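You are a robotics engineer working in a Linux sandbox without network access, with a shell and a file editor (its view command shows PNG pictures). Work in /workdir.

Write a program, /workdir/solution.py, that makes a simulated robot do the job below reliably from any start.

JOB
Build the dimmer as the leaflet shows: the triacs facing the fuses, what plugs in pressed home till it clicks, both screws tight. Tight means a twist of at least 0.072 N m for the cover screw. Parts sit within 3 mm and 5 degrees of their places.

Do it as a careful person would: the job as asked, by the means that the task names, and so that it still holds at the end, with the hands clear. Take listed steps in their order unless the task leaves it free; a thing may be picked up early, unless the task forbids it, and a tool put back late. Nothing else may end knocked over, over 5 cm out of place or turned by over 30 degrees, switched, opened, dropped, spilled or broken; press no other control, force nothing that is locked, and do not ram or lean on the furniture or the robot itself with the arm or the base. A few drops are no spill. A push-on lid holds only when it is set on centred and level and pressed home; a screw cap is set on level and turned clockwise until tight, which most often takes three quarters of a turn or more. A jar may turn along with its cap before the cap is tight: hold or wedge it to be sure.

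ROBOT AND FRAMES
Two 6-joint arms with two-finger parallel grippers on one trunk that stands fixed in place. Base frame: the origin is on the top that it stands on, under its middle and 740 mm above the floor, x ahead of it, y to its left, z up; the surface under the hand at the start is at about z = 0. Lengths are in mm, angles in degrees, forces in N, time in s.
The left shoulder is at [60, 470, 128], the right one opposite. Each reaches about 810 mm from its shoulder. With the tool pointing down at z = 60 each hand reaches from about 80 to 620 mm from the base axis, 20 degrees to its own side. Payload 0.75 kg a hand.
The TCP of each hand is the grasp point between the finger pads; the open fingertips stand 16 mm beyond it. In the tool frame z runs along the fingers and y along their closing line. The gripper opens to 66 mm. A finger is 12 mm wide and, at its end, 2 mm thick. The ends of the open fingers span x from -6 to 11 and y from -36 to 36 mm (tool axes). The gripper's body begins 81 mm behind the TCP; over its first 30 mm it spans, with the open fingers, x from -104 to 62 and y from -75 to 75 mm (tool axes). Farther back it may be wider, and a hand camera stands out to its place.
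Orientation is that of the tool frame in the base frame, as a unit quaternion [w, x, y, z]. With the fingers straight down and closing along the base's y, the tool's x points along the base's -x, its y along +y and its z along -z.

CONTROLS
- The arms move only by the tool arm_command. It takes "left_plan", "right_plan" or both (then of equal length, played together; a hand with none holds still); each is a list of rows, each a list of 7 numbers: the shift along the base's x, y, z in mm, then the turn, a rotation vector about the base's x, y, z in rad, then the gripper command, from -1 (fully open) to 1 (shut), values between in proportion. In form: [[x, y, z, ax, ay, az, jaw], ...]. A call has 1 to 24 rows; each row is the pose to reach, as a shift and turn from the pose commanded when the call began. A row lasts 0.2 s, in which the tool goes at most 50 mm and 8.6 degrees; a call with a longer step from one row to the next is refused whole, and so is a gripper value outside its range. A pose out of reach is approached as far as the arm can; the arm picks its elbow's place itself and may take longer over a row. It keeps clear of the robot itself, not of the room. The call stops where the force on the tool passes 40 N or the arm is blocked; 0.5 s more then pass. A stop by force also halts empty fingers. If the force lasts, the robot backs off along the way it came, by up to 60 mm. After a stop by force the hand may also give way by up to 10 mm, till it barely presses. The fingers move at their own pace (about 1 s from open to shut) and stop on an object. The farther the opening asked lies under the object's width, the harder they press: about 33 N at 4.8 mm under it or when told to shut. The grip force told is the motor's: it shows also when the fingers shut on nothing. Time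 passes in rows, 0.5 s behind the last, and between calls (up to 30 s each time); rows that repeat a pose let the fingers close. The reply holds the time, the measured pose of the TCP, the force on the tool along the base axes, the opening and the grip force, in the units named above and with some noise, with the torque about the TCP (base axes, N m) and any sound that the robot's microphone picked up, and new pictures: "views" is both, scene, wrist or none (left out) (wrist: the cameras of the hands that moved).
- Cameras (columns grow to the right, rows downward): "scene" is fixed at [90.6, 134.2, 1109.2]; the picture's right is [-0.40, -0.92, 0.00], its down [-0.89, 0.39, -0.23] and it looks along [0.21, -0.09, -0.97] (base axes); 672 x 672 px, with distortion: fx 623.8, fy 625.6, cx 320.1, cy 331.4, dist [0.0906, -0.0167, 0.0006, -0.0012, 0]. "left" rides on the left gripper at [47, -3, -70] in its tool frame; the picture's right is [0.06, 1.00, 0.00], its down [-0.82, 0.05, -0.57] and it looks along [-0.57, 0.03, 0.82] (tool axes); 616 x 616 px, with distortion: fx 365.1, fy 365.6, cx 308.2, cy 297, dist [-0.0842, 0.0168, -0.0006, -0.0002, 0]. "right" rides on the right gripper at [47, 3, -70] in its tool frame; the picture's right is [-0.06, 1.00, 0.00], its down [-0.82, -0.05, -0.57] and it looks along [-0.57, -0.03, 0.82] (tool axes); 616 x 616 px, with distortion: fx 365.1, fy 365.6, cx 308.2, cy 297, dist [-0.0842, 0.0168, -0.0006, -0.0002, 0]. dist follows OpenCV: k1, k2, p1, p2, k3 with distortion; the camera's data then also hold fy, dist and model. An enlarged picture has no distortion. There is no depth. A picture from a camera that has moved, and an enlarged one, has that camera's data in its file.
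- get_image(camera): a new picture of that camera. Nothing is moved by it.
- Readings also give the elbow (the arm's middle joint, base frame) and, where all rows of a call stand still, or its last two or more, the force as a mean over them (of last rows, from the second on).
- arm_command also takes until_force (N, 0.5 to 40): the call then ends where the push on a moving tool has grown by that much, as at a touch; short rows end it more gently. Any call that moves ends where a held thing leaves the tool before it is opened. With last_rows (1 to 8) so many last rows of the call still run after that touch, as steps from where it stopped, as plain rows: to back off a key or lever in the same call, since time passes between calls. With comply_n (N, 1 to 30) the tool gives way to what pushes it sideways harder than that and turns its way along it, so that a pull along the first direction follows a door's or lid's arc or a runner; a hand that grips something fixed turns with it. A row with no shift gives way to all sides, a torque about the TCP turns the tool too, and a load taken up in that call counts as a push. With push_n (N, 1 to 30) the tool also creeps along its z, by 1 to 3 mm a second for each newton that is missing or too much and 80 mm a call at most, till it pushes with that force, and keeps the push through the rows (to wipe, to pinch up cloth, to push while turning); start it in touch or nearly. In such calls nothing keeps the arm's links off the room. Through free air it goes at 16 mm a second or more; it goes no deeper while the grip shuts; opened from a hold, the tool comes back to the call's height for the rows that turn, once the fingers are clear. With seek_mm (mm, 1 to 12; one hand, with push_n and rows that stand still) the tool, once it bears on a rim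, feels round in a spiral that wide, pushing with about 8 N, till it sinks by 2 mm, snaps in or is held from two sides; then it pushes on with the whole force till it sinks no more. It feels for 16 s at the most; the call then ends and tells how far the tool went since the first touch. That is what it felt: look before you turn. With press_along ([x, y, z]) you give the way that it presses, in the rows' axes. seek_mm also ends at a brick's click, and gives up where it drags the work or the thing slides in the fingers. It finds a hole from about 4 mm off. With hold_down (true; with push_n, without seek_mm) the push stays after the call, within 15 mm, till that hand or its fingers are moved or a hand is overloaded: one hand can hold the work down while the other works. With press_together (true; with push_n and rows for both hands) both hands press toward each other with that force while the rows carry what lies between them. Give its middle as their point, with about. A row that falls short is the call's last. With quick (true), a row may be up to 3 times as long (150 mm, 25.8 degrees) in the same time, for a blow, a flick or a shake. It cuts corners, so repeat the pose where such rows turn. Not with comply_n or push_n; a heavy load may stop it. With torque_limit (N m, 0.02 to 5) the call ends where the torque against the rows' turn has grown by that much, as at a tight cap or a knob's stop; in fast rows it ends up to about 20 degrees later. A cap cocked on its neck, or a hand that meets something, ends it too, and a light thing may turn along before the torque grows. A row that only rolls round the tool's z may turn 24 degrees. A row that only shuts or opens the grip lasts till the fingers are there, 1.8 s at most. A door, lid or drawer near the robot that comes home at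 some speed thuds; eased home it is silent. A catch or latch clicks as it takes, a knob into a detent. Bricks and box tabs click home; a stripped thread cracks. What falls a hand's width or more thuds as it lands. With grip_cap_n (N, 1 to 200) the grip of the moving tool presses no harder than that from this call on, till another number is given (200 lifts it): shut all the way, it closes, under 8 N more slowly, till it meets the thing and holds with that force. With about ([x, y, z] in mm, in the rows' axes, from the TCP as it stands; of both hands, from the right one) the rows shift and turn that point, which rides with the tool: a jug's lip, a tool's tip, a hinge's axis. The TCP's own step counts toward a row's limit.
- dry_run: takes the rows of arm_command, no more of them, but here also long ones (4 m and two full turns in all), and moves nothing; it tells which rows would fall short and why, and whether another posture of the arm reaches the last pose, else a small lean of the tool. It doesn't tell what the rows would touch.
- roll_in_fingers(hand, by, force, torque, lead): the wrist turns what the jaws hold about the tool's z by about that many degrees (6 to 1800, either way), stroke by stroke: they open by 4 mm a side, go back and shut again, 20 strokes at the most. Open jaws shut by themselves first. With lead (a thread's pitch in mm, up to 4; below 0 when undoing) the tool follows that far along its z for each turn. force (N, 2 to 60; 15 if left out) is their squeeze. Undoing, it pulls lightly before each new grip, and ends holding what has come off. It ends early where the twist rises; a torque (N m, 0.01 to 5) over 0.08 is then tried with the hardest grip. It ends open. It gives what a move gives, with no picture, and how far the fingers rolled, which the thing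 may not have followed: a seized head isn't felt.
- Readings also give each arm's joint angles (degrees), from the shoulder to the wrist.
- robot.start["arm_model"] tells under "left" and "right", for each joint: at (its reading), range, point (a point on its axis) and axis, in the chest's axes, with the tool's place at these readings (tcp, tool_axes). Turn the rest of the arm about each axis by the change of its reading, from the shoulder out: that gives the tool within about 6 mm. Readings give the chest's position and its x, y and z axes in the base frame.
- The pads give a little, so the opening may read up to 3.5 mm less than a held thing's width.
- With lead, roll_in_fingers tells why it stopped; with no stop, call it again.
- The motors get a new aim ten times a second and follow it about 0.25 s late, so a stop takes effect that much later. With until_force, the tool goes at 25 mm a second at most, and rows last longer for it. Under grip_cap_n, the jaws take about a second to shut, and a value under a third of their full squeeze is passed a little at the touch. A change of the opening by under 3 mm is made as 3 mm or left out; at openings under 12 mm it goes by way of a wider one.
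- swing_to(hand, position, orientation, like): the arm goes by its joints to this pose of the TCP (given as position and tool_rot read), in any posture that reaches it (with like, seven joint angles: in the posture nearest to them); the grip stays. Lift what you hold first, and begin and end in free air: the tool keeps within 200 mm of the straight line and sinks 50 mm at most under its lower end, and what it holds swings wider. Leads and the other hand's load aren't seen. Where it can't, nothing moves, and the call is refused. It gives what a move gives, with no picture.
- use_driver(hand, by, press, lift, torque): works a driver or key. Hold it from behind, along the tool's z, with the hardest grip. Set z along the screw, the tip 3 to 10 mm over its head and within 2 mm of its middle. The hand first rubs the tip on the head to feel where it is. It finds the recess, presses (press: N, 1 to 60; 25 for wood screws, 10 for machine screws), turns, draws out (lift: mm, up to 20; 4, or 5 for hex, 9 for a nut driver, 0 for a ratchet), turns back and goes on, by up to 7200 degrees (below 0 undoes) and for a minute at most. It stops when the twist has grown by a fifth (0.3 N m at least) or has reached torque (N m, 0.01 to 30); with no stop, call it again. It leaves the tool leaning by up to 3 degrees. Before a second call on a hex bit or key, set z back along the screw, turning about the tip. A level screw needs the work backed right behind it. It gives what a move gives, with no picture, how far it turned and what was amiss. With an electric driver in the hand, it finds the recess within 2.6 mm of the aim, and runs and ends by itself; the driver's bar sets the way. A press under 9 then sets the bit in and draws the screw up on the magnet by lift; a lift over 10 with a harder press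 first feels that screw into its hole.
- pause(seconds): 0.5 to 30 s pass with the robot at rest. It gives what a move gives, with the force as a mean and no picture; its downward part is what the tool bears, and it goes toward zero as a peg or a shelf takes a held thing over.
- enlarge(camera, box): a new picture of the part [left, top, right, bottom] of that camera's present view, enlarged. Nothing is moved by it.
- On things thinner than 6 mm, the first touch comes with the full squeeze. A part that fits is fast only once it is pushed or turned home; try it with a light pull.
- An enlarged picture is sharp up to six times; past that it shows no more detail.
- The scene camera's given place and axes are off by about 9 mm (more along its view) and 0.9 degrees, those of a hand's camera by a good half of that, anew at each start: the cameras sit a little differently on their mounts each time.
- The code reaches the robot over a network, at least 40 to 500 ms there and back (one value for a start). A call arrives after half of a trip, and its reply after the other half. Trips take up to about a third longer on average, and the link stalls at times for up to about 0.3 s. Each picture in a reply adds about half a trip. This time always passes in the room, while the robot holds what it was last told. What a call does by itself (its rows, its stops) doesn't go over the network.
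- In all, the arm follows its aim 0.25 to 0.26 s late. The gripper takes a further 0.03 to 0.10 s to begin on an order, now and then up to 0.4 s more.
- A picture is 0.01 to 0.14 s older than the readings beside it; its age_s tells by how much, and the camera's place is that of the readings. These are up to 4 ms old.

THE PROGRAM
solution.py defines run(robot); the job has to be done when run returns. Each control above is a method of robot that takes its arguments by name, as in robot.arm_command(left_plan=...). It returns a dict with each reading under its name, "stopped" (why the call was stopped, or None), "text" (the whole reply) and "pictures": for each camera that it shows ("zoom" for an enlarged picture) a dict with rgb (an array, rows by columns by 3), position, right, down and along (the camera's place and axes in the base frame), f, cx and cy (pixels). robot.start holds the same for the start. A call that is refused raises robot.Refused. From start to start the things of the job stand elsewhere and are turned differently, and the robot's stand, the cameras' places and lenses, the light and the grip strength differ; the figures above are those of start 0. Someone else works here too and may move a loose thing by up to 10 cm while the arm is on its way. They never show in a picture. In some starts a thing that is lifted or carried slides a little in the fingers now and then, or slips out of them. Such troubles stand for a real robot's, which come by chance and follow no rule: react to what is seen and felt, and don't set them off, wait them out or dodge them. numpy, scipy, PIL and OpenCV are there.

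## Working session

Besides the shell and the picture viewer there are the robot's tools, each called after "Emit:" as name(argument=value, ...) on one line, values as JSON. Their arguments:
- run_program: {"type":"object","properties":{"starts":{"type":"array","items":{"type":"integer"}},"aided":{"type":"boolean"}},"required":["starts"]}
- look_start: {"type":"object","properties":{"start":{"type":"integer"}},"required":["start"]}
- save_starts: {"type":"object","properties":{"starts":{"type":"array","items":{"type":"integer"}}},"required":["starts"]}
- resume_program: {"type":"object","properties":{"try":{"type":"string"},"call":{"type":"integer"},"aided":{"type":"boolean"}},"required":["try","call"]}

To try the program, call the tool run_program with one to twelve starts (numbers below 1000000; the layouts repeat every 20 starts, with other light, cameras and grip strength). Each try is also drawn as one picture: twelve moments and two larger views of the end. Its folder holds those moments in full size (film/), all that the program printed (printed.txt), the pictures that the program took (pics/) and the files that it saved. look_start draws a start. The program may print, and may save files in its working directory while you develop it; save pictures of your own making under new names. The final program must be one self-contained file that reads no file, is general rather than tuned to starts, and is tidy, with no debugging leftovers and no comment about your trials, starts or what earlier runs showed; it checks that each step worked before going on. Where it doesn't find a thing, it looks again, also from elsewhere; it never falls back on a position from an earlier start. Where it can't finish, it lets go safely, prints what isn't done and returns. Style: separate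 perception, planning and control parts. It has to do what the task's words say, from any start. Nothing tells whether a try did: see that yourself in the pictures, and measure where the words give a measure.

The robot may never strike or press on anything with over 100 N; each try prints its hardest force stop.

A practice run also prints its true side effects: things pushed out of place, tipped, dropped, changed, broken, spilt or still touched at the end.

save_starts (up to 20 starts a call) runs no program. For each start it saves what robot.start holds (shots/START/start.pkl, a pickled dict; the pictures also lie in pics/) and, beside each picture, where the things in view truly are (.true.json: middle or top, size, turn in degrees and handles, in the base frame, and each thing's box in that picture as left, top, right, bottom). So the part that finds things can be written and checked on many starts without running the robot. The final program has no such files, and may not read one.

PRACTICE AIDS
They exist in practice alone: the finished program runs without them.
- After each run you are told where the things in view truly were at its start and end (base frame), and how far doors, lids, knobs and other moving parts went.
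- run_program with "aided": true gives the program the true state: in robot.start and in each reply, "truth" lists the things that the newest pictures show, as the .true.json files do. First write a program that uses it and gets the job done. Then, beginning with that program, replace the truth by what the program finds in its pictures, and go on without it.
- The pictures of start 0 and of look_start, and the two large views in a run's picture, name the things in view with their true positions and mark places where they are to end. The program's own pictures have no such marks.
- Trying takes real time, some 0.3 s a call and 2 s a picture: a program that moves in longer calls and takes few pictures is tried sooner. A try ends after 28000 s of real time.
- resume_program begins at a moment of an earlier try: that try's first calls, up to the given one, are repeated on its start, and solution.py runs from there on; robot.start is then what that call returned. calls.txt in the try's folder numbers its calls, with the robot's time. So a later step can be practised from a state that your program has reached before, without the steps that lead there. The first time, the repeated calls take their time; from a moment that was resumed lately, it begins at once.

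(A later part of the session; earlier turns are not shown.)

```bash
cd /workdir && cat src/g_* src/h_* src/i_*
```

```text
# ======================================================================================
# Perception, part 3: where the arm and its camera truly are
# ======================================================================================

OFFSET_SPREAD = np.array([0.6, 0.8, 0.8, 3.0, 3.0, 3.0])
MOUNT_SPREAD = spread(4.5, 0.35)


def whitener(information, floor):
    """The matrix that scales the errors of a fit to unit spread, trusting it no further than a floor."""
    covariance = np.linalg.inv(information + np.diag(spread(100, 30) ** -2)) + np.diag(floor ** 2)
    return np.linalg.cholesky(np.linalg.inv(covariance)).T


class Calibration:
    """Estimates the offsets of the joint readings, and of the camera on its mount, from pictures of fixed things."""

    def __init__(self, side, told):
        self.side, self.told = side, told
        self.offsets, self.mount = np.zeros(6), np.eye(4)
        self.fingers, self.sightings = None, []

    def camera(self, readings):
        return forward(self.side, readings + self.offsets) @ self.mount @ self.told

    def see_fingers(self, view, tool, opening):
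        """Places the camera on the gripper by a picture of the open fingers; says whether they were found."""
        shape, ticks = finger_shape(opening), np.arange(-13.5, 13.6, 1.5)
        pose, _ = search_edges(view, shape, tool, [tool @ shift(*offset) for offset in itertools.product(ticks, repeat=3)], 5)
        fit = fit_edges(view, shape, pose, MOUNT_SPREAD, reach=8)
        if fit.quality > 0.5:
            self.fingers = inverse(view.pose) @ fit.pose, whitener(fit.information, spread(0.15, 0.15))
            self.mount = inverse(self.told @ self.fingers[0])
        return fit.quality > 0.5

    def see(self, readings, view, thing, fit):
        """Takes in a sighting of a thing, and renews the estimate and the poses of the things seen so far."""
        self.sightings.append((thing, thing.pose, readings, inverse(fit.pose) @ view.pose,
                               whitener(fit.information, spread(0.2, 0.06))))
        firsts = {thing: pose for thing, pose, *_ in reversed(self.sightings)}

        def errors(values):
            self.offsets, self.mount = values[:6] * OFFSET_SPREAD, from_twist(values[6:12] * MOUNT_SPREAD)
            for (thing, first), (x, y, yaw) in zip(firsts.items(), values[12:].reshape(-1, 3) * thing_spreads):
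                thing.pose = moved(first @ rot_z(yaw), (x, y, 0))
            seen, scale = self.fingers
            return np.concatenate([values, scale @ to_twist(self.mount @ self.told @ seen),
                                   *(scale @ to_twist(camera @ inverse(self.camera(readings)) @ thing.pose)
                                     for thing, _, readings, camera, scale in self.sightings)])

        thing_spreads = np.array([(0.3, 0.3, 0.05) if self.side == "right" else (20, 20, 2)] * len(firsts))
        result = least_squares(errors, np.zeros(12 + 3 * len(firsts)), diff_step=None, x_scale=1.0)
        return errors(result.x)

# ======================================================================================
# Perception, part 4: what is known to be on the table
# ======================================================================================

STOCK = {BASE: 1, BOARD: 1, COVER: 1, HOLDER: 1, BLOCK: 1, FUSE: 2, CHOKE: 2, CAPACITOR: 2, RELAY: 1, TRIAC: 2,
         TERMINAL: 2, SCREW: 2, KNOB: 2}
GRID_CORNER, GRID_SIZE, CELL = np.array([-200, -720]), np.array([1000, 1480]), 4


class Thing:
    """A thing and its pose; one that is held or fitted rides on its carrier."""

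    def __init__(self, kind, pose):
        self.kind, self.carrier, self.local = kind, None, pose
        self.settled = len(kind.twins) == 1

    @property
    def pose(self):
        return self.local if self.carrier is None else self.carrier.pose @ self.local

    @pose.setter
    def pose(self, pose):
        self.local = pose if self.carrier is None else inverse(self.carrier.pose) @ pose

    def ride(self, carrier):
        pose, self.carrier = self.pose, carrier
        self.pose = pose

    def overlaps(self, other):
        """Whether a good part of this thing lies inside another."""
        points = apply(inverse(other.pose) @ self.pose, 0.85 * self.kind.skin[::len(self.kind.skin) // 60 + 1])
        inside = [(points @ solid.planes[:, :3].T + solid.planes[:, 3] < 0).all(1) for solid in other.kind.solids]
        return np.any(inside, axis=0).mean() > 0.15 or norm(self.pose[:3, 3] - other.pose[:3, 3]) < 6


class World:
    """The things recognised so far, and the cells of the table that are known to bear nothing else."""

    def __init__(self):
        self.things = []
        self.bare = np.zeros(GRID_SIZE // CELL, bool)

    def all_of(self, kind):
        return [thing for thing in self.things if thing.kind is kind]

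    def missing(self, kind):
        return STOCK[kind] - len(self.all_of(kind))

    def scene(self, view, *left_out):
        """What a view should show, apart from some things."""
        return [(thing.kind.solids, thing.pose) for thing in self.things if thing not in left_out] + view.fingers

    def sights(self, views, *left_out):
        return [(view, self.scene(view, *left_out)) for view in views]

    def discover(self, views, usual=True):
        """Looks in balanced views for what is missing: large things first, as small ones may lie on them."""
        for kinds in ((BOARD, COVER, HOLDER, BLOCK), (FUSE, CHOKE, CAPACITOR, RELAY, TRIAC, TERMINAL, KNOB), (SCREW,)):
            found = [(score, Thing(kind, pose)) for kind in filter(self.missing, kinds)
                     for score, pose in detect(self.sights(views), kind, usual)]
            for score, thing in sorted(found, key=lambda pair: -pair[0]):
                P('  cand', thing.kind.name, round(score, 2), thing.pose[:3, 3], self.missing(thing.kind), any(map(thing.overlaps, self.things))) #dev
                if score > 0.42 and self.missing(thing.kind) and not any(map(thing.overlaps, self.things)):
                    self.things.append(thing)

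    def note_bare(self, view):
        """Marks the cells at which a balanced view shows the table or a known thing."""
        cells = np.dstack([*(np.indices(self.bare.shape) + 0.5) * CELL + GRID_CORNER[:, None, None], 0.0 * self.bare])
        eye, pixels = view.pose[:3, 3], view.project(cells)
        distance = np.linalg.norm(cells - eye, axis=-1)
        seen = view.contains(pixels, 2) & (eye[2] > 0.7 * distance) & (apply(inverse(view.pose), cells)[..., 2] > 0)
        self.bare |= seen & (mismatch(sample(view.rgb, pixels), TABLE, 0.45) < 0.13)
        seen &= ~self.bare
        scene = self.scene(view)
        owner = cast(eye, (cells[seen] - eye) / distance[seen][:, None], scene)[3]
        self.bare[seen] = (owner >= 0) & (owner < len(scene) - len(view.fingers))

    def strange_heights(self):
        """How high whatever else there is may rise, judged by its breadth; one value a mm."""
        strange = cv2.morphologyEx(np.uint8(~self.bare), cv2.MORPH_OPEN, np.ones((2, 2), np.uint8))
        strange = cv2.morphologyEx(strange, cv2.MORPH_CLOSE, np.ones((5, 5), np.uint8))
        inside = np.minimum(cv2.distanceTransform(strange, cv2.DIST_L2, 3), 100) * CELL
        heights = np.where(inside > 0, np.minimum(6 + 1.5 * inside, 100), 0)
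        return np.kron(heights, np.ones((CELL, CELL))).astype(np.float32)


# ======================================================================================
# Planning, part 1: room for the hand
# ======================================================================================

WIDEST = 66.0


class Trouble(Exception):
    """A step did not go as planned; it may be tried again."""


class Probe:
    """Points on the hand and its load, in the tool's frame; those far from the fingertips want more room."""

    FINGER = np.vstack([solid.skin(spacing) for solid, spacing in zip(finger_shape(0)[2:], (2.5, 6))])
    BODY = np.vstack([solid.skin(9) for solid in hand_shape()])

    def __init__(self, opening, load=None):
        finger = self.FINGER + (0, opening / 2, 0)
        points = np.vstack([finger, finger * (1, -1, 1), self.BODY])
        far = 16 - points[:, 2]
        if load is not None:
            points = np.vstack([points, apply(load.local, load.kind.skin)])
            far = np.r_[far, np.zeros(len(load.kind.skin))]
        self.points, self.grades, self.lifts = points, np.searchsorted((25, 60), far), 0.5 + 0.05 * far

    def lowest(self, tool):
        return (self.points @ tool[2, :3]).min() + tool[2, 3]


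class Terrain:
    """The height of everything that one arm has to keep off, grown sideways by a series of margins."""

    MARGINS = (1, 2, 4, 7, 11)

    def __init__(self, world, arm, *left_out):
        outlines = [apply(thing.pose, solid.points) for thing in world.things for solid in thing.kind.solids
                    if solid.solid and thing not in left_out]
        outlines += [solid.points for solid in arm.fixtures()]
        heights = np.zeros(GRID_SIZE, np.float32)
        for points in sorted(outlines, key=lambda points: points[:, 2].max()):
            corners = cv2.convexHull(np.int32((points[:, 1::-1] - GRID_CORNER[::-1] - 0.5) * 16))
            cv2.fillConvexPoly(heights, corners, float(points[:, 2].max()), shift=4)
        heights = np.maximum(heights, world.strange_heights())
        self.layers = np.array([cv2.dilate(heights, cv2.getStructuringElement(cv2.MORPH_ELLIPSE, (2 * r + 1, 2 * r + 1)))
                                for r in self.MARGINS])

    def under(self, points, grades):
        cells = np.clip(points[:, :2] - GRID_CORNER, 0, GRID_SIZE - 1).astype(int)
        return self.layers[grades, cells[:, 0], cells[:, 1]]

    def clearance(self, probe, tool, extra=0):
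        """How far the hand could sink at a pose; `extra` (0 to 2) asks for wider margins."""
        points = apply(tool, probe.points)
        return (points[:, 2] - probe.lifts - self.under(points, probe.grades + extra)).min()


def raised(arm, tool, rise):
    """Joint angles that lift the tool from a pose, as straight up as the arm's reach lets them."""
    outward = unit((tool[:3, 3] - SHOULDERS[arm.side]) * (1, 1, 0))
    for share in (0.0, -0.15, 0.15, -0.3, 0.3, -0.5, 0.5, -0.8, 0.8):
        higher = arm.reach(moved(tool, rise * (UP + share * outward)))
        if higher is not None:
            return higher
    return None


def tucked(arm, joints):
    """The same posture with the hand at a middle distance from the shoulder, where it can swing freely."""
    tool = forward(arm.side, joints)
    outward = (tool[:3, 3] - SHOULDERS[arm.side]) * (1, 1, 0)
    for radius in (280, 330, 380, 430, 480):
        nearer = arm.reach(moved(tool, unit(outward) * radius - outward))
        if nearer is not None:
            return nearer
    return joints


def route(arm, terrain, probe, start, goal):
    """Waypoints in joint space: up, over and down, no higher than needed."""

    def clearances(a, b, extra):
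        shares = np.linspace(0, 1, 2 + int(np.abs(b - a).max() / 2.0))
        return np.array([terrain.clearance(probe, forward(arm.side, a + (b - a) * share), extra) for share in shares])

    def hoisted(joints, level):
        tool = forward(arm.side, joints)
        return joints if probe.lowest(tool) > level else raised(arm, tool, level - probe.lowest(tool))

    def rises_freely(low, high):
        room = clearances(low, high, 0)
        return room.min() >= min(room[0], 0.0) - 0.5

    for detour, level in itertools.product((False, True), (30, 55, 80, 105, 130, 160, 200)):
        first, last = hoisted(start, level), hoisted(goal, level)
        if first is not None and last is not None:
            over = [first, tucked(arm, first), tucked(arm, last), last] if detour else [first, last]
            if (all(clearances(a, b, 2).min() > 18 for a, b in zip(over, over[1:]))
                    and rises_freely(start, first) and rises_freely(goal, last)):
                return [*over, goal]
    raise Trouble("no free way")


def posture(side, point, out, aside, roll):
    """An orientation of the tool over a point: leaning outward and aside, and rolled about its fingers."""
    return rot_z(heading(point - SHOULDERS[side])) @ rot_x(aside) @ rot_y(-out) @ rot_z(roll) @ rot_y(180)


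def viewpoints(arm, terrain, point, distance):
    """Joint angles at which the hand camera sees a point from a distance, each with its line of sight."""
    probe, found = Probe(WIDEST), []
    for angles in itertools.product((-15, 0, 15, 30, 45, 60), (-25, 0, 25), range(-150, 151, 30)):
        turn = posture(arm.side, point, *angles)
        camera = turn @ arm.calibration.mount @ arm.calibration.told
        sight = camera[:3, :3] @ unit((0, -0.25, 1))
        tool = moved(turn, point - distance * sight - camera[:3, 3])
        joints = arm.reach(tool)
        if joints is not None and terrain.clearance(probe, tool, 2) > 20:
            found.append((joints, sight))
    return found


# ======================================================================================
# Planning, part 2: grasps, and the moves that bring a thing to its seat
# ======================================================================================

PINCH = np.array([3.6, 0.0, 11.0])
TIP_CORNERS = np.array([[-1.4, 0.0, 16.0], [8.6, 0.0, 16.0]])
LEANS = (0, -10, 10, -20, 20, -30, 30, -35, 35, -40, 40, -45, 45, -50, 50, -55)

Move = collections.namedtuple("Move", "cost arm hold opening target final")


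def lean_of(tool):
    return angle_between(tool[:3, 2], -UP)


def grasps(kind, pose, steepest, aside):
    """Tool poses that pinch a resting thing across a level span, each with that span and a cost."""
    if kind.turns:
        closings = [(s * pose[:3, k], span, 8 * k) for k, span in enumerate(kind.spans) for s in SIDES
                    if span and abs(pose[2, k]) < 0.2]
    elif abs(pose[2, 2]) > 0.9:
        closings = [(rot_z(angle)[:3, 0], kind.spans[0], 0) for angle in range(0, 360, 15)]
    else:
        closings = [(s * np.cross(pose[:3, 2], UP), kind.spans[0], 0) for s in SIDES]
    floor = apply(pose, kind.corners)[:, 2].min()
    for (closing, span, cost), lean in itertools.product(closings, LEANS):
        if abs(lean) <= steepest:
            turn = rot_z(heading(closing) - 90) @ rot_y(180 - lean)
            tool = moved(turn, apply(pose, kind.pinch) + aside * np.cross(closing, UP) - apply(turn, PINCH))
            yield moved(tool, max(0.0, floor + 1.2 - apply(tool, TIP_CORNERS)[:, 2].min()) * UP), span, cost


class Planner:
    """Chooses the next move for one thing: onto its seat if it can be, else to a better rest on the table."""

    def __init__(self, world, arms, thing):
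        self.arms, self.thing, self.kind = arms, thing, thing.kind
        self.terrain = functools.cache(lambda arm, *left_out: Terrain(world, arm, *left_out))
        self.probe, self.known = functools.cache(Probe), {}

    def strain(self, arm, tool, opening, *left_out):
        """What it costs to have the open hand at a pose: nothing with room all round, infinite if it can't be."""
        key = (arm, opening, left_out, (tool.round(2) + 0.0).tobytes())
            self.known[key] = math.inf
            joints, terrain, probe = arm.reach(tool), self.terrain(arm, *left_out), self.probe(opening)
            if (joints is not None and terrain.clearance(probe, tool) > 0 and arm.reach(moved(tool, 45 * UP)) is not None
                    and terrain.clearance(probe, tool, 2) > -100 and arm.permitted(joints, probe)):
                cramped = sum(terrain.clearance(probe, tool, extra) < 0 for extra in (1, 2))
                margins = np.minimum(joints - arm.offsets - LOWEST, HIGHEST - joints + arm.offsets)
                self.known[key] = 7 * cramped + np.maximum((5, 5, 14, 10, 14, 8) - margins, 0).sum()

    def holds(self, arm, pose, steepest, *left_out, asides=(0,)):
        """The ways to pick the thing up at a pose: cost, the thing's pose in the hand, and the opening before."""
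        if self.thing.carrier is arm and not left_out:
            return [(0.0, self.thing.local, arm.opening + 14)]
        found = []
        for aside in asides:
            for tool, span, cost in grasps(self.kind, pose, steepest, aside):
                strain, opening = min((self.strain(arm, tool, span + spare, *left_out) + toll, span + spare)
                                      for spare, toll in ((14, 0), (7, 9)))
                if strain < math.inf:
                    found.append((strain + cost + 0.12 * lean_of(tool) + 2 * abs(aside), inverse(tool) @ pose, opening))
        return found

    def pairings(self, arm, holds, target, steepest, final):
        """The moves that carry the thing to a target pose, or to one that looks the same."""
        targets = target @ np.array(self.kind.symmetries)
        slant = 0.4 if final and self.kind is FUSE else 0.07
        for cost, hold, opening in holds:
            tools = targets @ inverse(hold)
            upright = (np.abs(tools[:, 2, 1]) < slant) & (-tools[:, 2, 2] > math.cos(math.radians(steepest)))
            for alike, tool in zip(targets[upright], tools[upright]):
                strain = self.strain(arm, tool, self.kind.span(hold) + 6, self.thing)
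                if strain < math.inf:
                    yield Move(cost + strain + (0.3 if final else 0.1) * lean_of(tool), arm, hold, opening, alike, final)

    def onto_seat(self, pose, seat, goal, *left_out):
        arm, steepest = self.arms[0], 55 if self.kind is SCREW else seat.steepest
        holds = self.holds(arm, pose, steepest, *left_out)
        return min(self.pairings(arm, holds, goal, seat.steepest, True), key=lambda move: move.cost, default=None)

    def spots(self, arm):
        """Free places on the table within an arm's reach, the best for the left arm first."""
        heights = self.terrain(arm, self.thing).layers[0]
        room = cv2.distanceTransform(np.uint8(heights < 0.5), cv2.DIST_L2, 3)[::20, ::20].ravel()
        places = np.indices(heights[::20, ::20].shape).reshape(2, -1).T * 20 + GRID_CORNER
        own, left = (np.linalg.norm(places - SHOULDERS[side][:2], axis=1) for side in (arm.side, "left"))
        near = np.linalg.norm(places - self.thing.pose[:2, 3], axis=1)
        costs = 0.3 * np.maximum(75 - room, 0) + 0.08 * np.maximum(np.abs(left - 370) - 70, 0) + 0.02 * near
        usable = (room > min(self.kind.radius + 8, 66)) & (own < 650) & (near > 15)
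        return sorted(zip(costs[usable], map(tuple, places[usable])))

    def promising(self, pose, seat, goal):
        """Whether the left arm could go on from a rest: onto the seat, or by tipping the thing a quarter turn."""
        if self.onto_seat(pose, seat, goal, self.thing):
            return True
        return tilt(self.kind, pose, goal) > 85 and any(
            inverse(hold)[2, 2] < -0.6 or (pose[2, 2] < -0.9 and abs(inverse(hold)[2, 2]) < 0.8)
            for _, hold, _ in self.holds(self.arms[0], pose, 55, self.thing))

    def onto_table(self, arm, rests, seat, goal):
        """The cheapest of the first few moves that leave the thing at a promising rest."""
        steepest, found = 55 if self.kind.radius < 50 else 31, []
        holds = self.holds(arm, self.thing.pose, steepest) or self.holds(arm, self.thing.pose, steepest, asides=(-6, 6))
        terrain, tried = self.terrain(arm, self.thing), 0
        for cost, spot in self.spots(arm) if holds else ():
            for rest, yaw in itertools.product(rests, range(0, 360, 20)):
                target = shift(*spot) @ rot_z(yaw) @ rest
                if terrain.under(apply(target, self.kind.skin), 3).max() < 0.5:
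                    tried += 1
                    move = min(self.pairings(arm, holds, target, steepest, False), key=lambda move: move.cost, default=None)
                    if move and self.promising(target, seat, goal):
                        found.append(move._replace(cost=move.cost + cost))
            if len(found) > 12 or tried > 1500:
                break
        return min(found, key=lambda move: move.cost, default=None)

    def next_move(self, seat, goal):
        move, now = self.onto_seat(self.thing.pose, seat, goal), tilt(self.kind, self.thing.pose, goal)
        tilts = {rest.tobytes(): round(tilt(self.kind, rest, goal) / 45) for rest in self.kind.rests}
        for level, arm in itertools.product(sorted(set(tilts.values())), self.arms):
            if move is None and now / 45 - 2.5 < level < now / 45 + 0.5:
                move = self.onto_table(arm, [rest for rest in self.kind.rests if tilts[rest.tobytes()] == level], seat, goal)
        if move is None:
            raise Trouble(f"no way to take the {self.kind.name}")
        return move


def tilt(kind, pose, goal):
    """By how many degrees a thing has to be tipped to stand as it does at its goal."""
    return min(angle_between(pose[2, :3], (goal @ alike)[2, :3]) for alike in kind.symmetries)
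```

```bash
cd /workdir && cat src/j_* src/k_* src/l_* src/m_*
```

```text
# ======================================================================================
# Control, part 1: one arm with its gripper and hand camera
# ======================================================================================

FRICTION = np.array([0.2, 0.72, 0.42, 0.3, 0.2, 0.25])
STIFFNESS = np.array([75.0, 300.0, 300.0, 95.0, 125.0, 40.0])


class Arm:
    """Works in true joint angles and poses: the readings, corrected by the calibration.

    FRICTION (degrees) is how far each joint trails its command, STIFFNESS (N m per rad) how it yields to load.
    """

    def __init__(self, robot, side):
        self.robot, self.side = robot, side
        self.jaw, self.heard, self.load, self.partner = -1.0, "", None, None
        self.bias = np.zeros(3)
        self.note(robot.start)
        self.aim = turned(self.read, aligning(self.read[:3, 2], -UP), self.read[:3, 3])
        self.calibration = Calibration(side, inverse(self.read) @ View(robot.start["pictures"][side]).pose)

    @property
    def offsets(self):
        return self.calibration.offsets

    def fixtures(self):
        """The parts of the robot that this arm must keep off: the camera's post, both feet and the other arm."""
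        solids = [rod(58, 0, 30, BLACK), rod(26, 0, 1000, BLACK)]
        for x, y, _ in SHOULDERS.values():
            solids += [rod(100, 0, 25, BLACK, x, y), rod(62, 0, 200, BLACK, x, y)]
        other = [SHOULDERS[self.partner.side], self.partner.pose[:3, 3]]
        return solids + [Solid(np.vstack([rod(110, 0, 1000, BLACK, x, y).points for x, y, _ in other]))]

    def reach(self, pose):
        """Joint angles for a pose of the tool, or None if they aren't well within the arm's range."""
        joints = backward(self.side, pose)
        return joints if joints is not None and allowed(joints - self.offsets) else None

    def permitted(self, joints, probe):
        """Whether the robot, going by its readings, will let the hand come so near the arm's own foot."""
        points = apply(forward(self.side, joints - self.offsets), probe.points) - SHOULDERS[self.side] * (1, 1, 0)
        return bool((np.hypot(points[:, 0], points[:, 1]) > np.where(points[:, 2] < 80, 118, 80)).all())

    def note(self, reply):
        w, x, y, z = reply[self.side + "_tool_rot"]
        self.read = frame(Rotation.from_quat([x, y, z, w]).as_matrix(), reply[self.side + "_position"] + self.bias)
        self.opening, self.reply = reply[self.side + "_opening"], reply
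        self.force = np.array(reply.get(self.side + "_mean force", reply[self.side + "_wrist_force"]))
        self.heard += reply["text"]

    @property
    def joints(self):
        return backward(self.side, self.read) + self.offsets

    @property
    def pose(self):
        return forward(self.side, self.joints)

    @property
    def camera(self):
        return self.calibration.camera(self.joints - self.offsets)

    def play(self, rows, **options):
        """Runs through joint angles, one set a row."""
        poses = [forward(self.side, joints - self.offsets) for joints in rows]
        calls = math.ceil(len(poses) / 20)
        for part in np.array_split(np.array(poses), calls):
            plan = [[*map(float, pose[:3, 3] - self.aim[:3, 3]), *map(float, to_twist(pose @ inverse(self.aim))[3:]),
                     self.jaw] for pose in part]
            self.note(self.robot.arm_command(**{self.side + "_plan": plan}, **options))
            self.aim = part[-1]
            if self.reply["stopped"] or gap(self.aim, self.read)[0] > 35:
                self.aim = self.read
                raise Trouble(self.reply["stopped"] or "the arm fell short")

    @property
    def aimed(self):
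        return backward(self.side, self.aim) + self.offsets

    def paced(self, waypoints, speed=1.0):
        """Rows along straight legs in joint space, each eased in and out."""
        rows = []
        for a, b in zip(waypoints, waypoints[1:]):
            poses = [forward(self.side, a + (b - a) * share) for share in np.linspace(0, 1, 9)]
            steps = np.array([gap(p, q) for p, q in zip(poses, poses[1:])]) / (42.0, 7.6)
            length = max(8 * steps.max(), np.abs(b - a).max() / 10.0) / speed
            if length > 0.02:
                pace = np.ones(math.ceil(length + 1))
                pace[[0, -1]] = 0.5
                rows += [a + (b - a) * share for share in np.cumsum(pace) / pace.sum()]
        return rows

    def travel(self, waypoints, speed=1.0):
        rows = self.paced([self.aimed, *waypoints], speed)
        if rows:
            self.play(rows)

    def solve(self, pose):
        joints = backward(self.side, pose)
        if joints is None:
            raise Trouble("out of reach")
        return joints

    def sinking(self, pose):
        """The way each joint turns as the tool goes down through a pose."""
        return np.clip((self.solve(moved(pose, -UP)) - self.solve(pose)) / 0.004, -1.0, 1.0)

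    def approach(self, pose, tolerance=None, via=(), run=7.0):
        """Comes down slowly onto a pose, with the slack of every joint taken up on the same side.

        So approached, the arm trails its command by a repeatable amount, which each pass takes into the aim.
        """
        goal = self.solve(pose)
        start = self.solve(moved(pose, run * UP)) - 2.6 * FRICTION * np.sign(self.sinking(pose) + 0.5)
        ramp = [start + (goal - start) * share for share in (0.0, 0.2, 0.42, 0.62, 0.8, 0.92, 0.98, 1.0)]
        for gain in (1.0,) if tolerance is None else (0.6, 0.5, 0.4, 0.3):
            self.play(self.paced([self.aimed, *via, start]) + ramp)
            miss = self.pose[:3, 3] - pose[:3, 3]
            self.aim, via = blend(self.aim, self.read, gain if norm(miss) < 2.0 else 1.0), ()
            P('    app', self.pose[:3, 3] - pose[:3, 3], self.joints - goal) #dev
            if tolerance is None or norm(miss * (1, 1, 0.4)) < tolerance:
                break

    def glide(self, pose, step=3.0):
        """Goes straight to a pose at a given number of mm a row."""
        start = forward(self.side, self.aimed)
        distance, angle = gap(start, pose)
        count = math.ceil(max(distance / step, angle / 4.0)) + 1
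        shares = np.minimum(np.arange(1, count + 1) / (count - 0.6), 1.0)
        self.play([self.solve(blend(start, pose, share)) for share in shares])

    def rise(self, height):
        """Goes straight up after coming down, the slack of the joints taken up first."""
        pose = forward(self.side, self.aimed)
        slack = -1.6 * FRICTION * self.sinking(pose)
        heights = [h for h in (0, 1, 3, 7, 13, 21, 31, 43, 57, 72, 88) if h < height] + [height] * 2
        rows = [backward(self.side, moved(pose, h * UP)) for h in heights]
        self.play([joints + slack for joints in rows if joints is not None])

    def press(self, pose, force):
        """Leans on whatever holds the tool at a pose, straight down with a force in N."""
        joints = self.solve(pose)
        lever = jacobian(self.side, joints)[2] * math.degrees(1e-3)
        start, goal = self.aimed, joints - np.degrees(force * lever / STIFFNESS)
        self.play([start + (goal - start) * share for share in (0.25, 0.5, 0.75, 1.0, 1.0, 1.0)])

    def seek(self, force):
        """Feels round for the way in under a held thing that bears on a rim, then pushes it down with a force in N."""
        self.play([self.aimed] * 2, push_n=force, seek_mm=4, press_along=[0.0, 0.0, -1.0])
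        self.aim = self.read

    def set_opening(self, opening):
        """Chooses the opening that the fingers take during the next move."""
        self.jaw = float(np.clip(1 - 2 * opening / WIDEST, -1.0, 1.0))

    @property
    def wanted_opening(self):
        return (1 - self.jaw) * WIDEST / 2

    def grip(self, opening):
        self.set_opening(opening)
        self.play([self.aimed] * 2)

    def view(self, picture):
        view = View(picture)
        self.read = view.pose @ inverse(self.calibration.told)
        view.pose, view.fingers = self.camera, [(finger_shape(self.opening), self.pose)]
        return view

    def look(self):
        """A picture at rest; it also tells how the readings differ from the place that is stated for the camera."""
        self.play([self.aimed], views="wrist")
        read, view = self.read, self.view(self.reply["pictures"][self.side])
        self.bias = self.bias + self.read[:3, 3] - read[:3, 3]
        return view

    def look_closely(self, view, point, radius):
        """An enlarged picture of the surroundings of a point, which must show in the present view."""
        half = float(np.clip(radius * view.scale(point), view.size[0] / 12, view.size[0] / 2 - 1))
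        x, y = map(float, np.clip(view.project(point), half, view.size - half))
        reply = self.robot.enlarge(camera=self.side, box=[x - half, y - half, x + half, y + half])
        return self.view(reply["pictures"]["zoom"])


# ======================================================================================
# Control, part 2: looking about
# ======================================================================================

ROUGHLY = spread(15, 4)
PARKED = np.array([0.0, -15.0, 92.0, 0.0, 103.0, 0.0])


class Lookout:
    """Moves the hand cameras about to calibrate the arms and to keep the world up to date."""

    def __init__(self, robot):
        self.robot, self.world = robot, World()
        self.left, self.right = Arm(robot, "left"), Arm(robot, "right")
        self.left.partner, self.right.partner = self.right, self.left

    def way(self, arm, joints):
        """Waypoints that take the hand, with whatever it holds, to some joint angles."""
        probe = Probe(max(arm.opening, arm.wanted_opening), arm.load)
        return route(arm, Terrain(self.world, arm, arm.load), probe, arm.aimed, joints)

    def look_from(self, arm, joints):
        arm.travel(self.way(arm, joints))
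        return arm.look()

    def look_at(self, arm, point, distance, sight=-UP):
        """A view of a point, from as near a line of sight as is handy."""
        options = viewpoints(arm, Terrain(self.world, arm, arm.load), point, distance)
        if not options:
            raise Trouble("no place to look from")
        return self.look_from(arm, min(options, key=lambda option: angle_between(option[1], sight)
                                       + 0.12 * np.abs(option[0] - arm.aimed).max())[0])

    def find_base(self):
        """Finds the base roughly, by the scene camera; if need be with the left arm swung out of its way."""
        self.right.travel([PARKED])
        for swing in (10, 80, -35):
            self.left.travel([PARKED + (swing, 0, 0, 0, 0, 0)])
            view = balanced(View(self.robot.get_image(camera="scene")["pictures"]["scene"]))
            for score, pose in detect([(view, [])], BASE):
                if score > 0.5:
                    return Thing(BASE, pose)
        raise Trouble("the base is not to be seen")

    def calibrate(self, arm, thing, count):
        """Looks at a thing in postures as unlike as can be, to learn where the arm truly is."""
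        calibration, used = arm.calibration, []
        options = viewpoints(arm, Terrain(self.world, arm), thing.pose[:3, 3], 255)
        options = [(joints, angle_between(sight, -UP)) for joints, sight in options if sight[2] < -0.62]
        for _ in range(2 * count):
            if len(calibration.sightings) >= count or len(used) >= len(options):
                break
            used.append(max(options, key=lambda option: min((norm((option[0] - other) * (1, 1, 1, 1, 1, 0.45))
                                                             for other in used), default=0.0) - 0.6 * option[1])[0])
            view = self.look_from(arm, used[-1])
            if calibration.fingers is None and calibration.see_fingers(view, arm.pose, arm.opening):
                view.pose = arm.camera
            others, first = self.world.scene(view, thing), not calibration.sightings
            fit = track(view, thing.kind, thing.pose, others, 64 if first else 16, 8, ROUGHLY, 16 if first else 4)
            for reach in (6, 4):
                fit = fit_edges(view, thing.kind.solids, fit.pose, ROUGHLY, others, reach)
            if fit.quality > 0.45 and calibration.fingers is not None:
                calibration.see(arm.joints - arm.offsets, view, thing, fit)
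        if len(calibration.sightings) < 3:
            raise Trouble(f"the {arm.side} arm can't make out the {thing.kind.name}")

    def sweep(self, offset=0.0):
        """Views that cover the work area."""
        views = []
        for row, y in enumerate(np.arange(480 - offset, -200, -190)):
            for x in (np.array([170.0, 330.0, 490.0]) - offset / 2)[::(-1) ** row]:
                try:
                    views.append(balanced(self.look_at(self.left, np.array([x, y, 0.0]), 280)))
                except Trouble:
                    continue
        return views


# ======================================================================================
# Control, part 3: picking up, setting down and fitting
# ======================================================================================

NEARBY = spread((6, 6, 0.8), (0.3, 0.3, 10))


class Handler(Lookout):
    """The single steps of the work; each checks its result and raises Trouble if it went wrong."""

    def hover(self, arm, pose):
        """Brings the tool to rest at a pose in free air, from above."""
        arm.approach(pose, via=self.way(arm, arm.solve(moved(pose, 7 * UP)))[:-1])

    def measure(self, arm, view, thing, reach=10.0):
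        """Renews the pose of a resting thing from a view; gives it as this view has it, or None if it is gone."""
        others = self.world.scene(view, thing)
        fit = track(view, thing.kind, thing.pose, others, reach, sigma=NEARBY)
        P('  measure', thing.kind.name, round(fit.quality, 2), fit.count, round(coverage(balanced(view), thing.kind, fit.pose, others), 2), tw(fit.pose @ inverse(thing.pose))[3:], fit.pose[:3, 3] - thing.pose[:3, 3]) #dev
        SHOW('measure', view, thing.kind, fit.pose, others) #dev
        if fit.quality > 0.55 or fit.quality > 0.3 and coverage(balanced(view), thing.kind, fit.pose, others) > 0.45:
            thing.pose = levelled(fit.pose, thing.pose)
            return fit.pose
        return None

    def tell_twins(self, arm, view, thing):
        """Settles by a close look which way round a thing lies; says whether that is as it was thought."""
        if thing.settled:
            return True
        close = arm.look_closely(view, thing.pose[:3, 3], thing.kind.radius + 4)
        scores, fits = rate_twins(close, thing.kind, thing.pose, self.world.scene(close, thing))
        P('  twins', scores) #dev
        SHOW('twins', close, thing.kind, fits[scores.argmax()].pose, []) #dev
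        thing.settled = np.ptp(np.sort(scores)[-2:]) > 15
        thing.pose = thing.pose @ thing.kind.twins[scores.argmax()]
        return scores.argmax() == 0

    def measure_load(self, arm, view):
        """Renews the pose of the held thing in the hand."""
        thing = arm.load
        fit = track_held(view, thing.kind, thing.pose, self.world.scene(view, thing), arm.pose @ shift(*PINCH))
        P('  held', thing.kind.name, round(fit.quality, 2), fit.count, tw(inverse(arm.pose @ shift(*PINCH)) @ fit.pose @ inverse(thing.pose) @ arm.pose @ shift(*PINCH))) #dev
        SHOW('held', view, thing.kind, fit.pose, self.world.scene(view, thing)) #dev
        if fit.quality < 0.35:
            raise Trouble(f"the {thing.kind.name} is not in the hand as it should be")
        thing.pose = fit.pose

    def measure_carrier(self, view, carrier):
        """The pose of what bears a seat, as this view has it."""
        others = self.world.scene(view, carrier)
        fit = track(view, carrier.kind, carrier.pose, others, 4, 1.5, spread((3, 3, 1), (0.4, 0.4, 2)))
        P('  carrier', carrier.kind.name, round(fit.quality, 2), fit.count, tw(inverse(carrier.pose) @ fit.pose)) #dev
        SHOW('carrier', view, carrier.kind, fit.pose, others) #dev
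        if fit.quality < 0.4:
            raise Trouble(f"the {carrier.kind.name} is not where it was")
        carrier.pose = levelled(fit.pose, carrier.pose)
        return fit.pose

    def pick(self, thing, move, seen):
        arm = move.arm
        tool = moved(thing.pose, 0.6 * (seen - thing.pose)[:3, 3]) @ inverse(move.hold)
        depth = self.depth(arm, thing, tool)
        arm.approach(moved(tool, (depth + 3) * UP), 1.1)
        arm.glide(tool, 4.0)
        P('  at grasp', tw(inverse(tool) @ arm.pose), arm.force) #dev
        arm.grip(0.0)
        P('  gripped', arm.opening, thing.kind.span(move.hold), arm.reply[arm.side + '_grasp_force']) #dev
        if not -4.5 < arm.opening - thing.kind.span(move.hold) < 2.0:
            raise Trouble(f"the fingers missed the {thing.kind.name}")
        thing.pose = tool @ move.hold
        thing.ride(arm)
        arm.load = thing
        thing.local = moved(thing.local, (0, -apply(thing.local, thing.kind.pinch)[1], 0))
        arm.rise(20)

    def depth(self, arm, thing, tool):
        """How far the fingertips at a pose lie below the top of what they pinch."""
        return apply(thing.pose, thing.kind.pinch)[2] + thing.kind.span(inverse(tool) @ thing.pose) / 2 - apply(tool, TIP_CORNERS)[:, 2].min()

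    def release(self, arm, carrier, height):
        thing = arm.load
        arm.grip(arm.opening + 11)
        arm.load = None
        thing.ride(carrier)
        arm.rise(height)

    def set_down(self, move):
        arm, thing = move.arm, move.arm.load
        self.hover(arm, moved(move.target @ inverse(thing.local), 14 * UP))
        self.measure_load(arm, arm.look())
        tool = move.target @ inverse(thing.local)
        arm.approach(moved(tool, 4 * UP), 1.6)
        arm.glide(moved(tool, -0.7 * UP), 2.0)
        P('  down', tw(inverse(tool) @ arm.pose), arm.force) #dev
        self.release(arm, None, 26)
        thing.pose, thing.settled = move.target, len(thing.kind.twins) == 1

    def line_up(self, arm, target, seat, carrier, place):
        """Holds the load just over its guides; gives the pose of the tool at which it will be home."""
        thing = arm.load
        if thing.kind is COVER:
            self.hover(arm, moved(target @ inverse(thing.local), 76 * UP))
            arm.approach(moved(target @ inverse(thing.local), 72 * UP), 1.5)
            arm.glide(moved(target @ inverse(thing.local), (seat.entry + 6) * UP), 6.0)
        else:
            self.hover(arm, moved(target @ inverse(thing.local), (seat.entry + 8) * UP))
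        view = arm.look()
        self.measure_load(arm, view)
        if thing.kind.radius < 50:
            target = self.measure_carrier(view, carrier) @ place
        tool = target @ inverse(thing.local)
        tool = moved(tool, CFG.get('off', {}).pop(thing.kind.name, (0, 0, 0))) #dev
        arm.approach(moved(tool, (seat.entry + 2.5) * UP), 0.65)
        return tool

    def lower(self, arm, tool, entry):
        """Lowers the load into its guides in stages; says whether it got all the way."""
        for height in np.r_[np.arange(entry - 5.0, 4.0, -11.0), -0.8]:
            arm.glide(moved(tool, height * UP), 2.0)
            P('  lowered', round(height, 1), arm.pose[:3, 3] - tool[:3, 3], arm.force) #dev
            if arm.pose[2, 3] - tool[2, 3] > height + 3.3:
                return False
        return True

    def press_home(self, arm):
        """Presses harder and harder until something snaps in; says whether it did."""
        stuck = arm.pose
        for force in (12, 20, 26, 32):
            if "snap" not in arm.heard:
                arm.press(stuck, force)
                P('  pressed', force, arm.pose[:3, 3] - stuck[:3, 3], arm.force) #dev
        arm.press(arm.pose, 0)
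        return "snap" in arm.heard

    def insert(self, move, seat, carrier, place):
        arm, thing = move.arm, move.arm.load
        tool = self.line_up(arm, move.target, seat, carrier, place)
        arm.heard = ""
        home = self.lower(arm, tool, seat.entry)
        if seat.clicks:
            home = self.press_home(arm)
        P('  HOME' if home else '  NOT HOME') #dev
        self.release(arm, carrier, 28)
        view = arm.look()
        thing.local = place
        pose = self.measure_carrier(view, carrier) if thing.kind.radius < 50 else carrier.pose
        fit = fit_edges(view, thing.kind.solids, pose @ place, spread(2, 3), self.world.scene(view, thing), 8)
        P('  seated', round(fit.quality, 2), tw(inverse(pose) @ fit.pose @ inverse(place) @ shift(*place[:3, 3])) - np.r_[place[:3, 3], 0, 0, 0]) #dev
        SHOW('seated', view, thing.kind, fit.pose, self.world.scene(view, thing)) #dev
        if thing.kind.radius > 50:
            thing.pose = levelled(fit.pose, thing.pose)


# ======================================================================================
# The job
# ======================================================================================

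class Builder(Handler):
    def __init__(self, robot):
        super().__init__(robot)
        self.seats = leaflet()

    def prepare(self):
        base = self.find_base()
        self.world.things.append(base)
        self.calibrate(self.left, base, 7)
        views = self.sweep()
        self.world.discover(views)
        for view in views:
            self.world.note_bare(view)

    def complete(self, seat):
        carrier = self.world.all_of(seat.carrier)[0]
        for _ in range(6):
            thing = self.left.load or min((thing for thing in self.world.all_of(seat.kind) if thing.carrier is None),
                                          key=lambda thing: tilt(thing.kind, thing.pose, carrier.pose @ seat.pose))
            move = Planner(self.world, (self.left,), thing).next_move(seat, carrier.pose @ seat.pose)
            P('MOVE', thing.kind.name, thing.pose[:3, 3], 'cost', round(move.cost), 'lean', round(lean_of(thing.pose @ inverse(move.hold))), round(lean_of(move.target @ inverse(move.hold))), move.final or move.target[:3, 3]) #dev
            arm, place = move.arm, inverse(carrier.pose) @ move.target
            if arm.load is None:
                tool = thing.pose @ inverse(move.hold)
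                if move.final and thing.kind.radius > 50:
                    self.hover(arm, moved(move.target @ inverse(move.hold), 50 * UP))
                    move = move._replace(target=self.measure_carrier(arm.look(), carrier) @ place)
                arm.set_opening(move.opening)
                self.hover(arm, moved(tool, (self.depth(arm, thing, tool) + 18) * UP))
                view = arm.look()
                seen = self.measure(arm, view, thing)
                if seen is None:
                    raise Trouble("lost")
                if not self.tell_twins(arm, view, thing):
                    continue
                self.pick(thing, move, seen)
            if move.final:
                self.insert(move, seat, carrier, place)
                seat.thing = thing
                return
            self.set_down(move)
            save_state(self) #dev
```

```bash
cd /workdir && cat exp/harness.py exp/go.py exp/e21.py exp/e25.py; cat exp/dev.py
```

```text
# ---- dev harness ----
import pickle,time,traceback,os,sys,io,json
np.set_printoptions(precision=2,suppress=True,linewidth=170)
_log=open('log.txt','w')
CFG=json.load(open('/workdir/cfg.json'))
_clock=[0.0,0,0]
def P(*a): print('[%d|%.0f]'%(_clock[1],_clock[0]),*a,file=_log,flush=True)
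def tw(T):
    t=to_twist(T); return np.r_[t[:3],np.degrees(t[3:])]
def pack(v):
    return dict(rgb=cv2.imencode('.png',v.rgb)[1],focal=v.focal,centre=v.centre,dist=v.dist,pose=v.pose,fingers=[(f[1],2*abs(f[0][0].points[0,1])) for f in v.fingers])
KINDS={k.name:k for k in STOCK}
_shapes={id(k.solids):k.name for k in STOCK}
def SHOW(tag,view,kind,pose,others):
    os.makedirs('show',exist_ok=True); _clock[2]+=1
    pickle.dump(dict(view=pack(view),kind=kind.name,pose=pose,others=[(_shapes[id(s)],p) for s,p in others if id(s) in _shapes]),open('show/%04d_%03d_%s.pkl'%(_clock[1],_clock[2],tag),'wb'))
class Spy:
    def __init__(s,robot): s._r=robot; s.start=robot.start; s.Refused=robot.Refused
    def __getattr__(s,name):
        def call(**kw):
            _clock[1]+=1; r=getattr(s._r,name)(**kw); _clock[0]=r.get('clock',_clock[0])
            extra=[l for l in r['text'].split('\n') if l and not l.startswith(('left_','right_','clock','chest','left joints allow','right joints allow'))]
            if extra and name not in('get_image','enlarge'): P(name,'|'.join(extra)[:400])
            return r
        return call
class _Pk(pickle.Pickler):
    def persistent_id(s,o):
        if isinstance(o,Kind): return ('kind',o.name)
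        if isinstance(o,Spy): return ('robot',)
        if isinstance(o,type) and o.__name__ in globals() and globals()[o.__name__] is o and o.__name__ not in('Rotation',): return ('class',o.__name__)
def save_state(B):
    for a in (B.left,B.right): a.reply={k:v for k,v in a.reply.items() if k!='pictures'}; a.heard=a.heard[-200:]
    _Pk(open('ck_%d.pkl'%_clock[1],'wb'),2).dump(B); P('CHECKPOINT',_clock[1])
def load_state(f,robot):
    class U(pickle.Unpickler):
        def persistent_load(s,p): return KINDS[p[1]] if p[0]=='kind' else robot if p[0]=='robot' else globals()[p[1]]
    _clock[1]=int(f.split('ck_')[1][:-4]); B=U(open(f,'rb')).load()
    new=leaflet()
    for a in (B.left,B.right): a.__dict__.setdefault('bias',np.zeros(3))
    for a,b in zip(new,B.seats): a.thing=b.thing
    B.seats=new
    return B
def begin(robot):
    robot=Spy(robot); cfg=CFG
    if cfg.get('ck'): return load_state('/workdir/runs/'+cfg['ck'],robot),cfg
    B=Builder(robot); B.prepare(); save_state(B); return B,cfg
def run(robot):
    try:
        B,cfg=begin(robot)
        for i,seat in enumerate(B.seats):
            if seat.thing is None and i in cfg.get('seats',range(99)):
                P('SEAT',i,seat.kind.name); B.complete(seat); save_state(B)
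    except Exception: P(traceback.format_exc())
def zoom(B,arm,tag,p,r=16,kind=None,pose=None):
    v=arm.look(); z=arm.look_closely(v,p,r); SHOW(tag,z,kind or SCREW,pose if pose is not None else shift(*p),[]); return v,z
def insert(self, move, seat, carrier, place):
    arm, thing = move.arm, move.arm.load
    self.hover(arm, moved(move.target @ inverse(thing.local), (seat.entry + 8) * UP))
    save_state(self)
    v,z=zoom(self,arm,'held',thing.pose[:3,3],14,SCREW,thing.pose)
    fit=fit_edges(z.around(thing.pose[:3,3],14,9), SCREW.solids, thing.pose, spread((0.8, 0.3, 0.8), (1.0, 1.5, 1.0)), self.world.scene(z,thing), 10, arm.pose@shift(*PINCH))
    P('fit',fit.quality,fit.pose[:3,3]-thing.pose[:3,3]); thing.pose=fit.pose; SHOW('heldfit',z,SCREW,fit.pose,[])
    target=self.measure_carrier(v, carrier) @ place
    tool = target @ inverse(thing.local)
    arm.approach(moved(tool, (seat.entry + 2.5) * UP), 0.65)
    zoom(self,arm,'lined',thing.pose[:3,3],14,SCREW,thing.pose)
    for h in (3,1,-1,-3):
        arm.glide(moved(tool, h * UP), 1.0); P('lowered',h,arm.pose[:3,3]-tool[:3,3],arm.force)
    zoom(self,arm,'down',thing.pose[:3,3],14,SCREW,thing.pose)
    stuck=arm.pose
    for f in (8,12,0):
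        arm.press(stuck,f); P('pressed',f,arm.pose[:3,3]-tool[:3,3],arm.force)
    self.release(arm, carrier, 28); thing.local=place
    zoom(self,arm,'let',thing.pose[:3,3],14,SCREW,thing.pose)
    for sight in (unit((1,0,-1)),unit((0,-1,-1))):
        self.look_at(arm,thing.pose[:3,3],135,sight); zoom(self,arm,'side',thing.pose[:3,3],14,SCREW,thing.pose)
Builder.insert=insert
def run(robot):
    try:
        B,cfg=begin(robot); B.complete(B.seats[13]); save_state(B)
    except Exception: P(traceback.format_exc())
def roll(arm,deg,sink=0,n=None,off=0,still=0,**kw):
    n=n or math.ceil(abs(deg)/23.5); T=forward(arm.side,arm.aimed)
    arm.play([arm.solve(moved(T@shift(off)@rot_z(deg*min(k,n)/n)@shift(-off),-sink*min(k,n)/n*UP)) for k in range(1,n+1+still)],**kw)
def tz(arm): return round(float(np.dot(arm.reply['left_moment'],arm.read[:3,2])),3)
def many(arm,n=6):
    out=[tz(arm)]
    for _ in range(n): arm.note(arm.robot.pause(seconds=0.5)); out.append(tz(arm))
    return np.array(out)
def yaw(arm):
    arm.look(); return [t['yaw'] for t in arm.reply['truth'] if t['name']=='cover screw' and t['centre'][2]>30]
def run(robot):
    try:
        B,cfg=begin(robot); arm=B.left; seat=B.seats[13]; th=seat.thing; car=th.carrier
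        arm.set_opening(19); v=arm.look(); pose=B.measure_carrier(v,car); hole=apply(car.pose,(-80,0,52))
        turn=rot_z(heading(hole-SHOULDERS['left'])+60)@rot_y(180)
        arm.rise(3); roll(arm,-60-arm.aimed[5])
        for name,grip,off,h,deg,n,kw in (('open',19,3,2,40,4,{}),('open',19,3,2,-40,4,{}),('x3',0,3,.6,40,4,{}),('x5.5',0,5.5,.6,40,4,{}),('slow',0,4,.6,20,16,{}),('fast',0,4,.6,70,3,{}),('high',0,4,1.8,40,4,{}),('undo',0,4,.6,-12,6,{}),('undo',0,4,.6,-24,6,{}),('undo',0,4,.6,-48,6,{}),('undo',0,4,.6,-48,6,{})):
            tool=shift(*hole+h*UP)@turn@shift(-off,0,-16)
            arm.approach(tool,1.2); arm.grip(grip); f=arm.force; o=arm.opening
            try: roll(arm,deg,n=n,off=off,**kw)
            except Trouble as e: pass
            m=many(arm); P(name,deg,o,arm.opening,m,m.mean().round(3),f,arm.force,apply(inverse(arm.pose),hole))
            arm.grip(19); arm.rise(5); roll(arm,-60-arm.aimed[5],off=off); P('   yaw',yaw(arm))
    except Exception: P(traceback.format_exc())
import sys,json,glob,pickle,os
def _load(names=None):
    src=''.join(open(f).read() for f in sorted(glob.glob('/workdir/src/[a-y]_*.py')))
    exec(compile(src,'/workdir/all_src.py','exec'),globals())
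    open('/workdir/all_src.py','w').write(src)
_load()
DEBUG=False
np.set_printoptions(precision=2,suppress=True,linewidth=170)
def loadpic(f):
    d=json.load(open(f.replace('.png','.json'))); d['rgb']=cv2.imread(f)[:,:,::-1].copy(); return d
def overlay(view,items,others=(),scale=1,gain=1.3,match=True):
    im=cv2.resize(np.clip(view.rgb[:,:,::-1]*float(gain),0,255).astype(np.uint8),None,fx=scale,fy=scale,interpolation=cv2.INTER_CUBIC)
    for k,(s,p) in enumerate(items):
        o=Outline(view,s,p,list(others)+[it for j,it in enumerate(items) if j!=k],spacing=4,limit=2500)
        if not len(o.points): continue
        px,n,off,found=o.match(view,p,2.0)
        for u,f,d in zip(px,found,off):
            cv2.circle(im,(int(((u[0]+.5)*scale-.5)*16),int(((u[1]+.5)*scale-.5)*16)),14,(0,255,0) if f and abs(d)<1.2 else (255,0,255),-1,cv2.LINE_AA,4)
    return im
def tile(ims,out,cols=3,size=None):
    s=size or max(i.shape[0] for i in ims)
    ims=[cv2.resize(i,(s,s),interpolation=cv2.INTER_AREA) if i.shape[:2]!=(s,s) else i for i in ims]
    while len(ims)%cols: ims.append(np.zeros_like(ims[0]))
    cv2.imwrite(out,np.vstack([np.hstack(ims[i:i+cols]) for i in range(0,len(ims),cols)]))
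def qm(q): return Rotation.from_quat([q[1],q[2],q[3],q[0]]).as_matrix()
def tw(T):
    t=to_twist(T); return np.r_[t[:3],np.degrees(t[3:])]
def loadplan(f):
    d=pickle.load(open(f,'rb')); v=View.__new__(View); v.rgb=cv2.imdecode(d['rgb'],1); v.focal,v.centre,v.pose,v.dist,v._tones=d['focal'],d['centre'],d['pose'],np.zeros(5),{}; v.size=np.array(v.rgb.shape[1::-1]); return v
def grid(ims,out,cols,scale=1):
    ims=[cv2.resize(i,None,fx=scale,fy=scale,interpolation=cv2.INTER_AREA) for i in ims]
    while len(ims)%cols: ims.append(np.zeros_like(ims[0]))
    cv2.imwrite(out,np.vstack([np.hstack(ims[i:i+cols]) for i in range(0,len(ims),cols)]))
def truth(s): return json.load(open(f'/workdir/shots/{s%20}/pics/000_scene.true.json'))['things']
def unpack(d):
    v=View.__new__(View); v.rgb=cv2.imdecode(d['rgb'],1); v.focal,v.centre,v.pose,v.dist,v._tones=d['focal'],d['centre'],d['pose'],d['dist'],{}
    v.size=np.array(v.rgb.shape[1::-1]); v.fingers=[(finger_shape(o),p) for p,o in d['fingers']]; return v
class FakeRobot:
    def __init__(s,n): s.start=pickle.load(open(f'/workdir/shots/{n%20}/start.pkl','rb'))
def fake(n):
    L=Lookout(FakeRobot(n))
    for a in (L.left,L.right):
        def play(rows,a=a,**k): a.aim=a.read=forward(a.side,rows[-1]-a.offsets); a.rows=getattr(a,'rows',0)+len(rows)
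        a.play=play; a.look=lambda:None
    return L
KINDS={k.name:k for k in STOCK}
def loadworld(n,W=None):
    W=W or World(); th,W.bare,off=pickle.load(open(f'/tmp/world{n}.pkl','rb')); W.things=[Thing(KINDS[k],p) for k,p in th]; return W
def P(*a): 
    if DEBUG: print(*a)
def SHOW(*a): pass
def loadshow(f):
    d=pickle.load(open(f,'rb')); v=unpack(d['view']); return v,KINDS[d['kind']],d['pose'],[(KINDS[k].solids,p) for k,p in d['others']]+v.fingers
def loadck(f,robot=None):
    class U(pickle.Unpickler):
        def persistent_load(s,p): return KINDS[p[1]] if p[0]=='kind' else robot if p[0]=='robot' else globals()[p[1]]
    B=U(open(glob.glob('/workdir/runs/'+f)[0],'rb')).load(); new=leaflet()
    for a,b in zip(new,B.seats): a.thing=b.thing
    B.seats=new; return B
def wire(view,items,scale,gain=1.2):
    im=cv2.resize(np.clip(view.rgb[:,:,::-1]*float(gain),0,255).astype(np.uint8),None,fx=scale,fy=scale,interpolation=cv2.INTER_CUBIC)
    for solids,pose in items:
        for s in solids:
            for e in s.edges:
                if e[12]:
                    a,b=((view.project(apply(pose,e[:6].reshape(2,3)))+.5)*scale-.5)*16
                    cv2.line(im,tuple(a.astype(int)),tuple(b.astype(int)),(0,0,255),1,cv2.LINE_AA,4)
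    return im
def showfiles(run,pat): return sorted(glob.glob(glob.glob(f'/workdir/runs/{run}*')[0]+f'/show/*{pat}*.pkl'))
CFG={}
```

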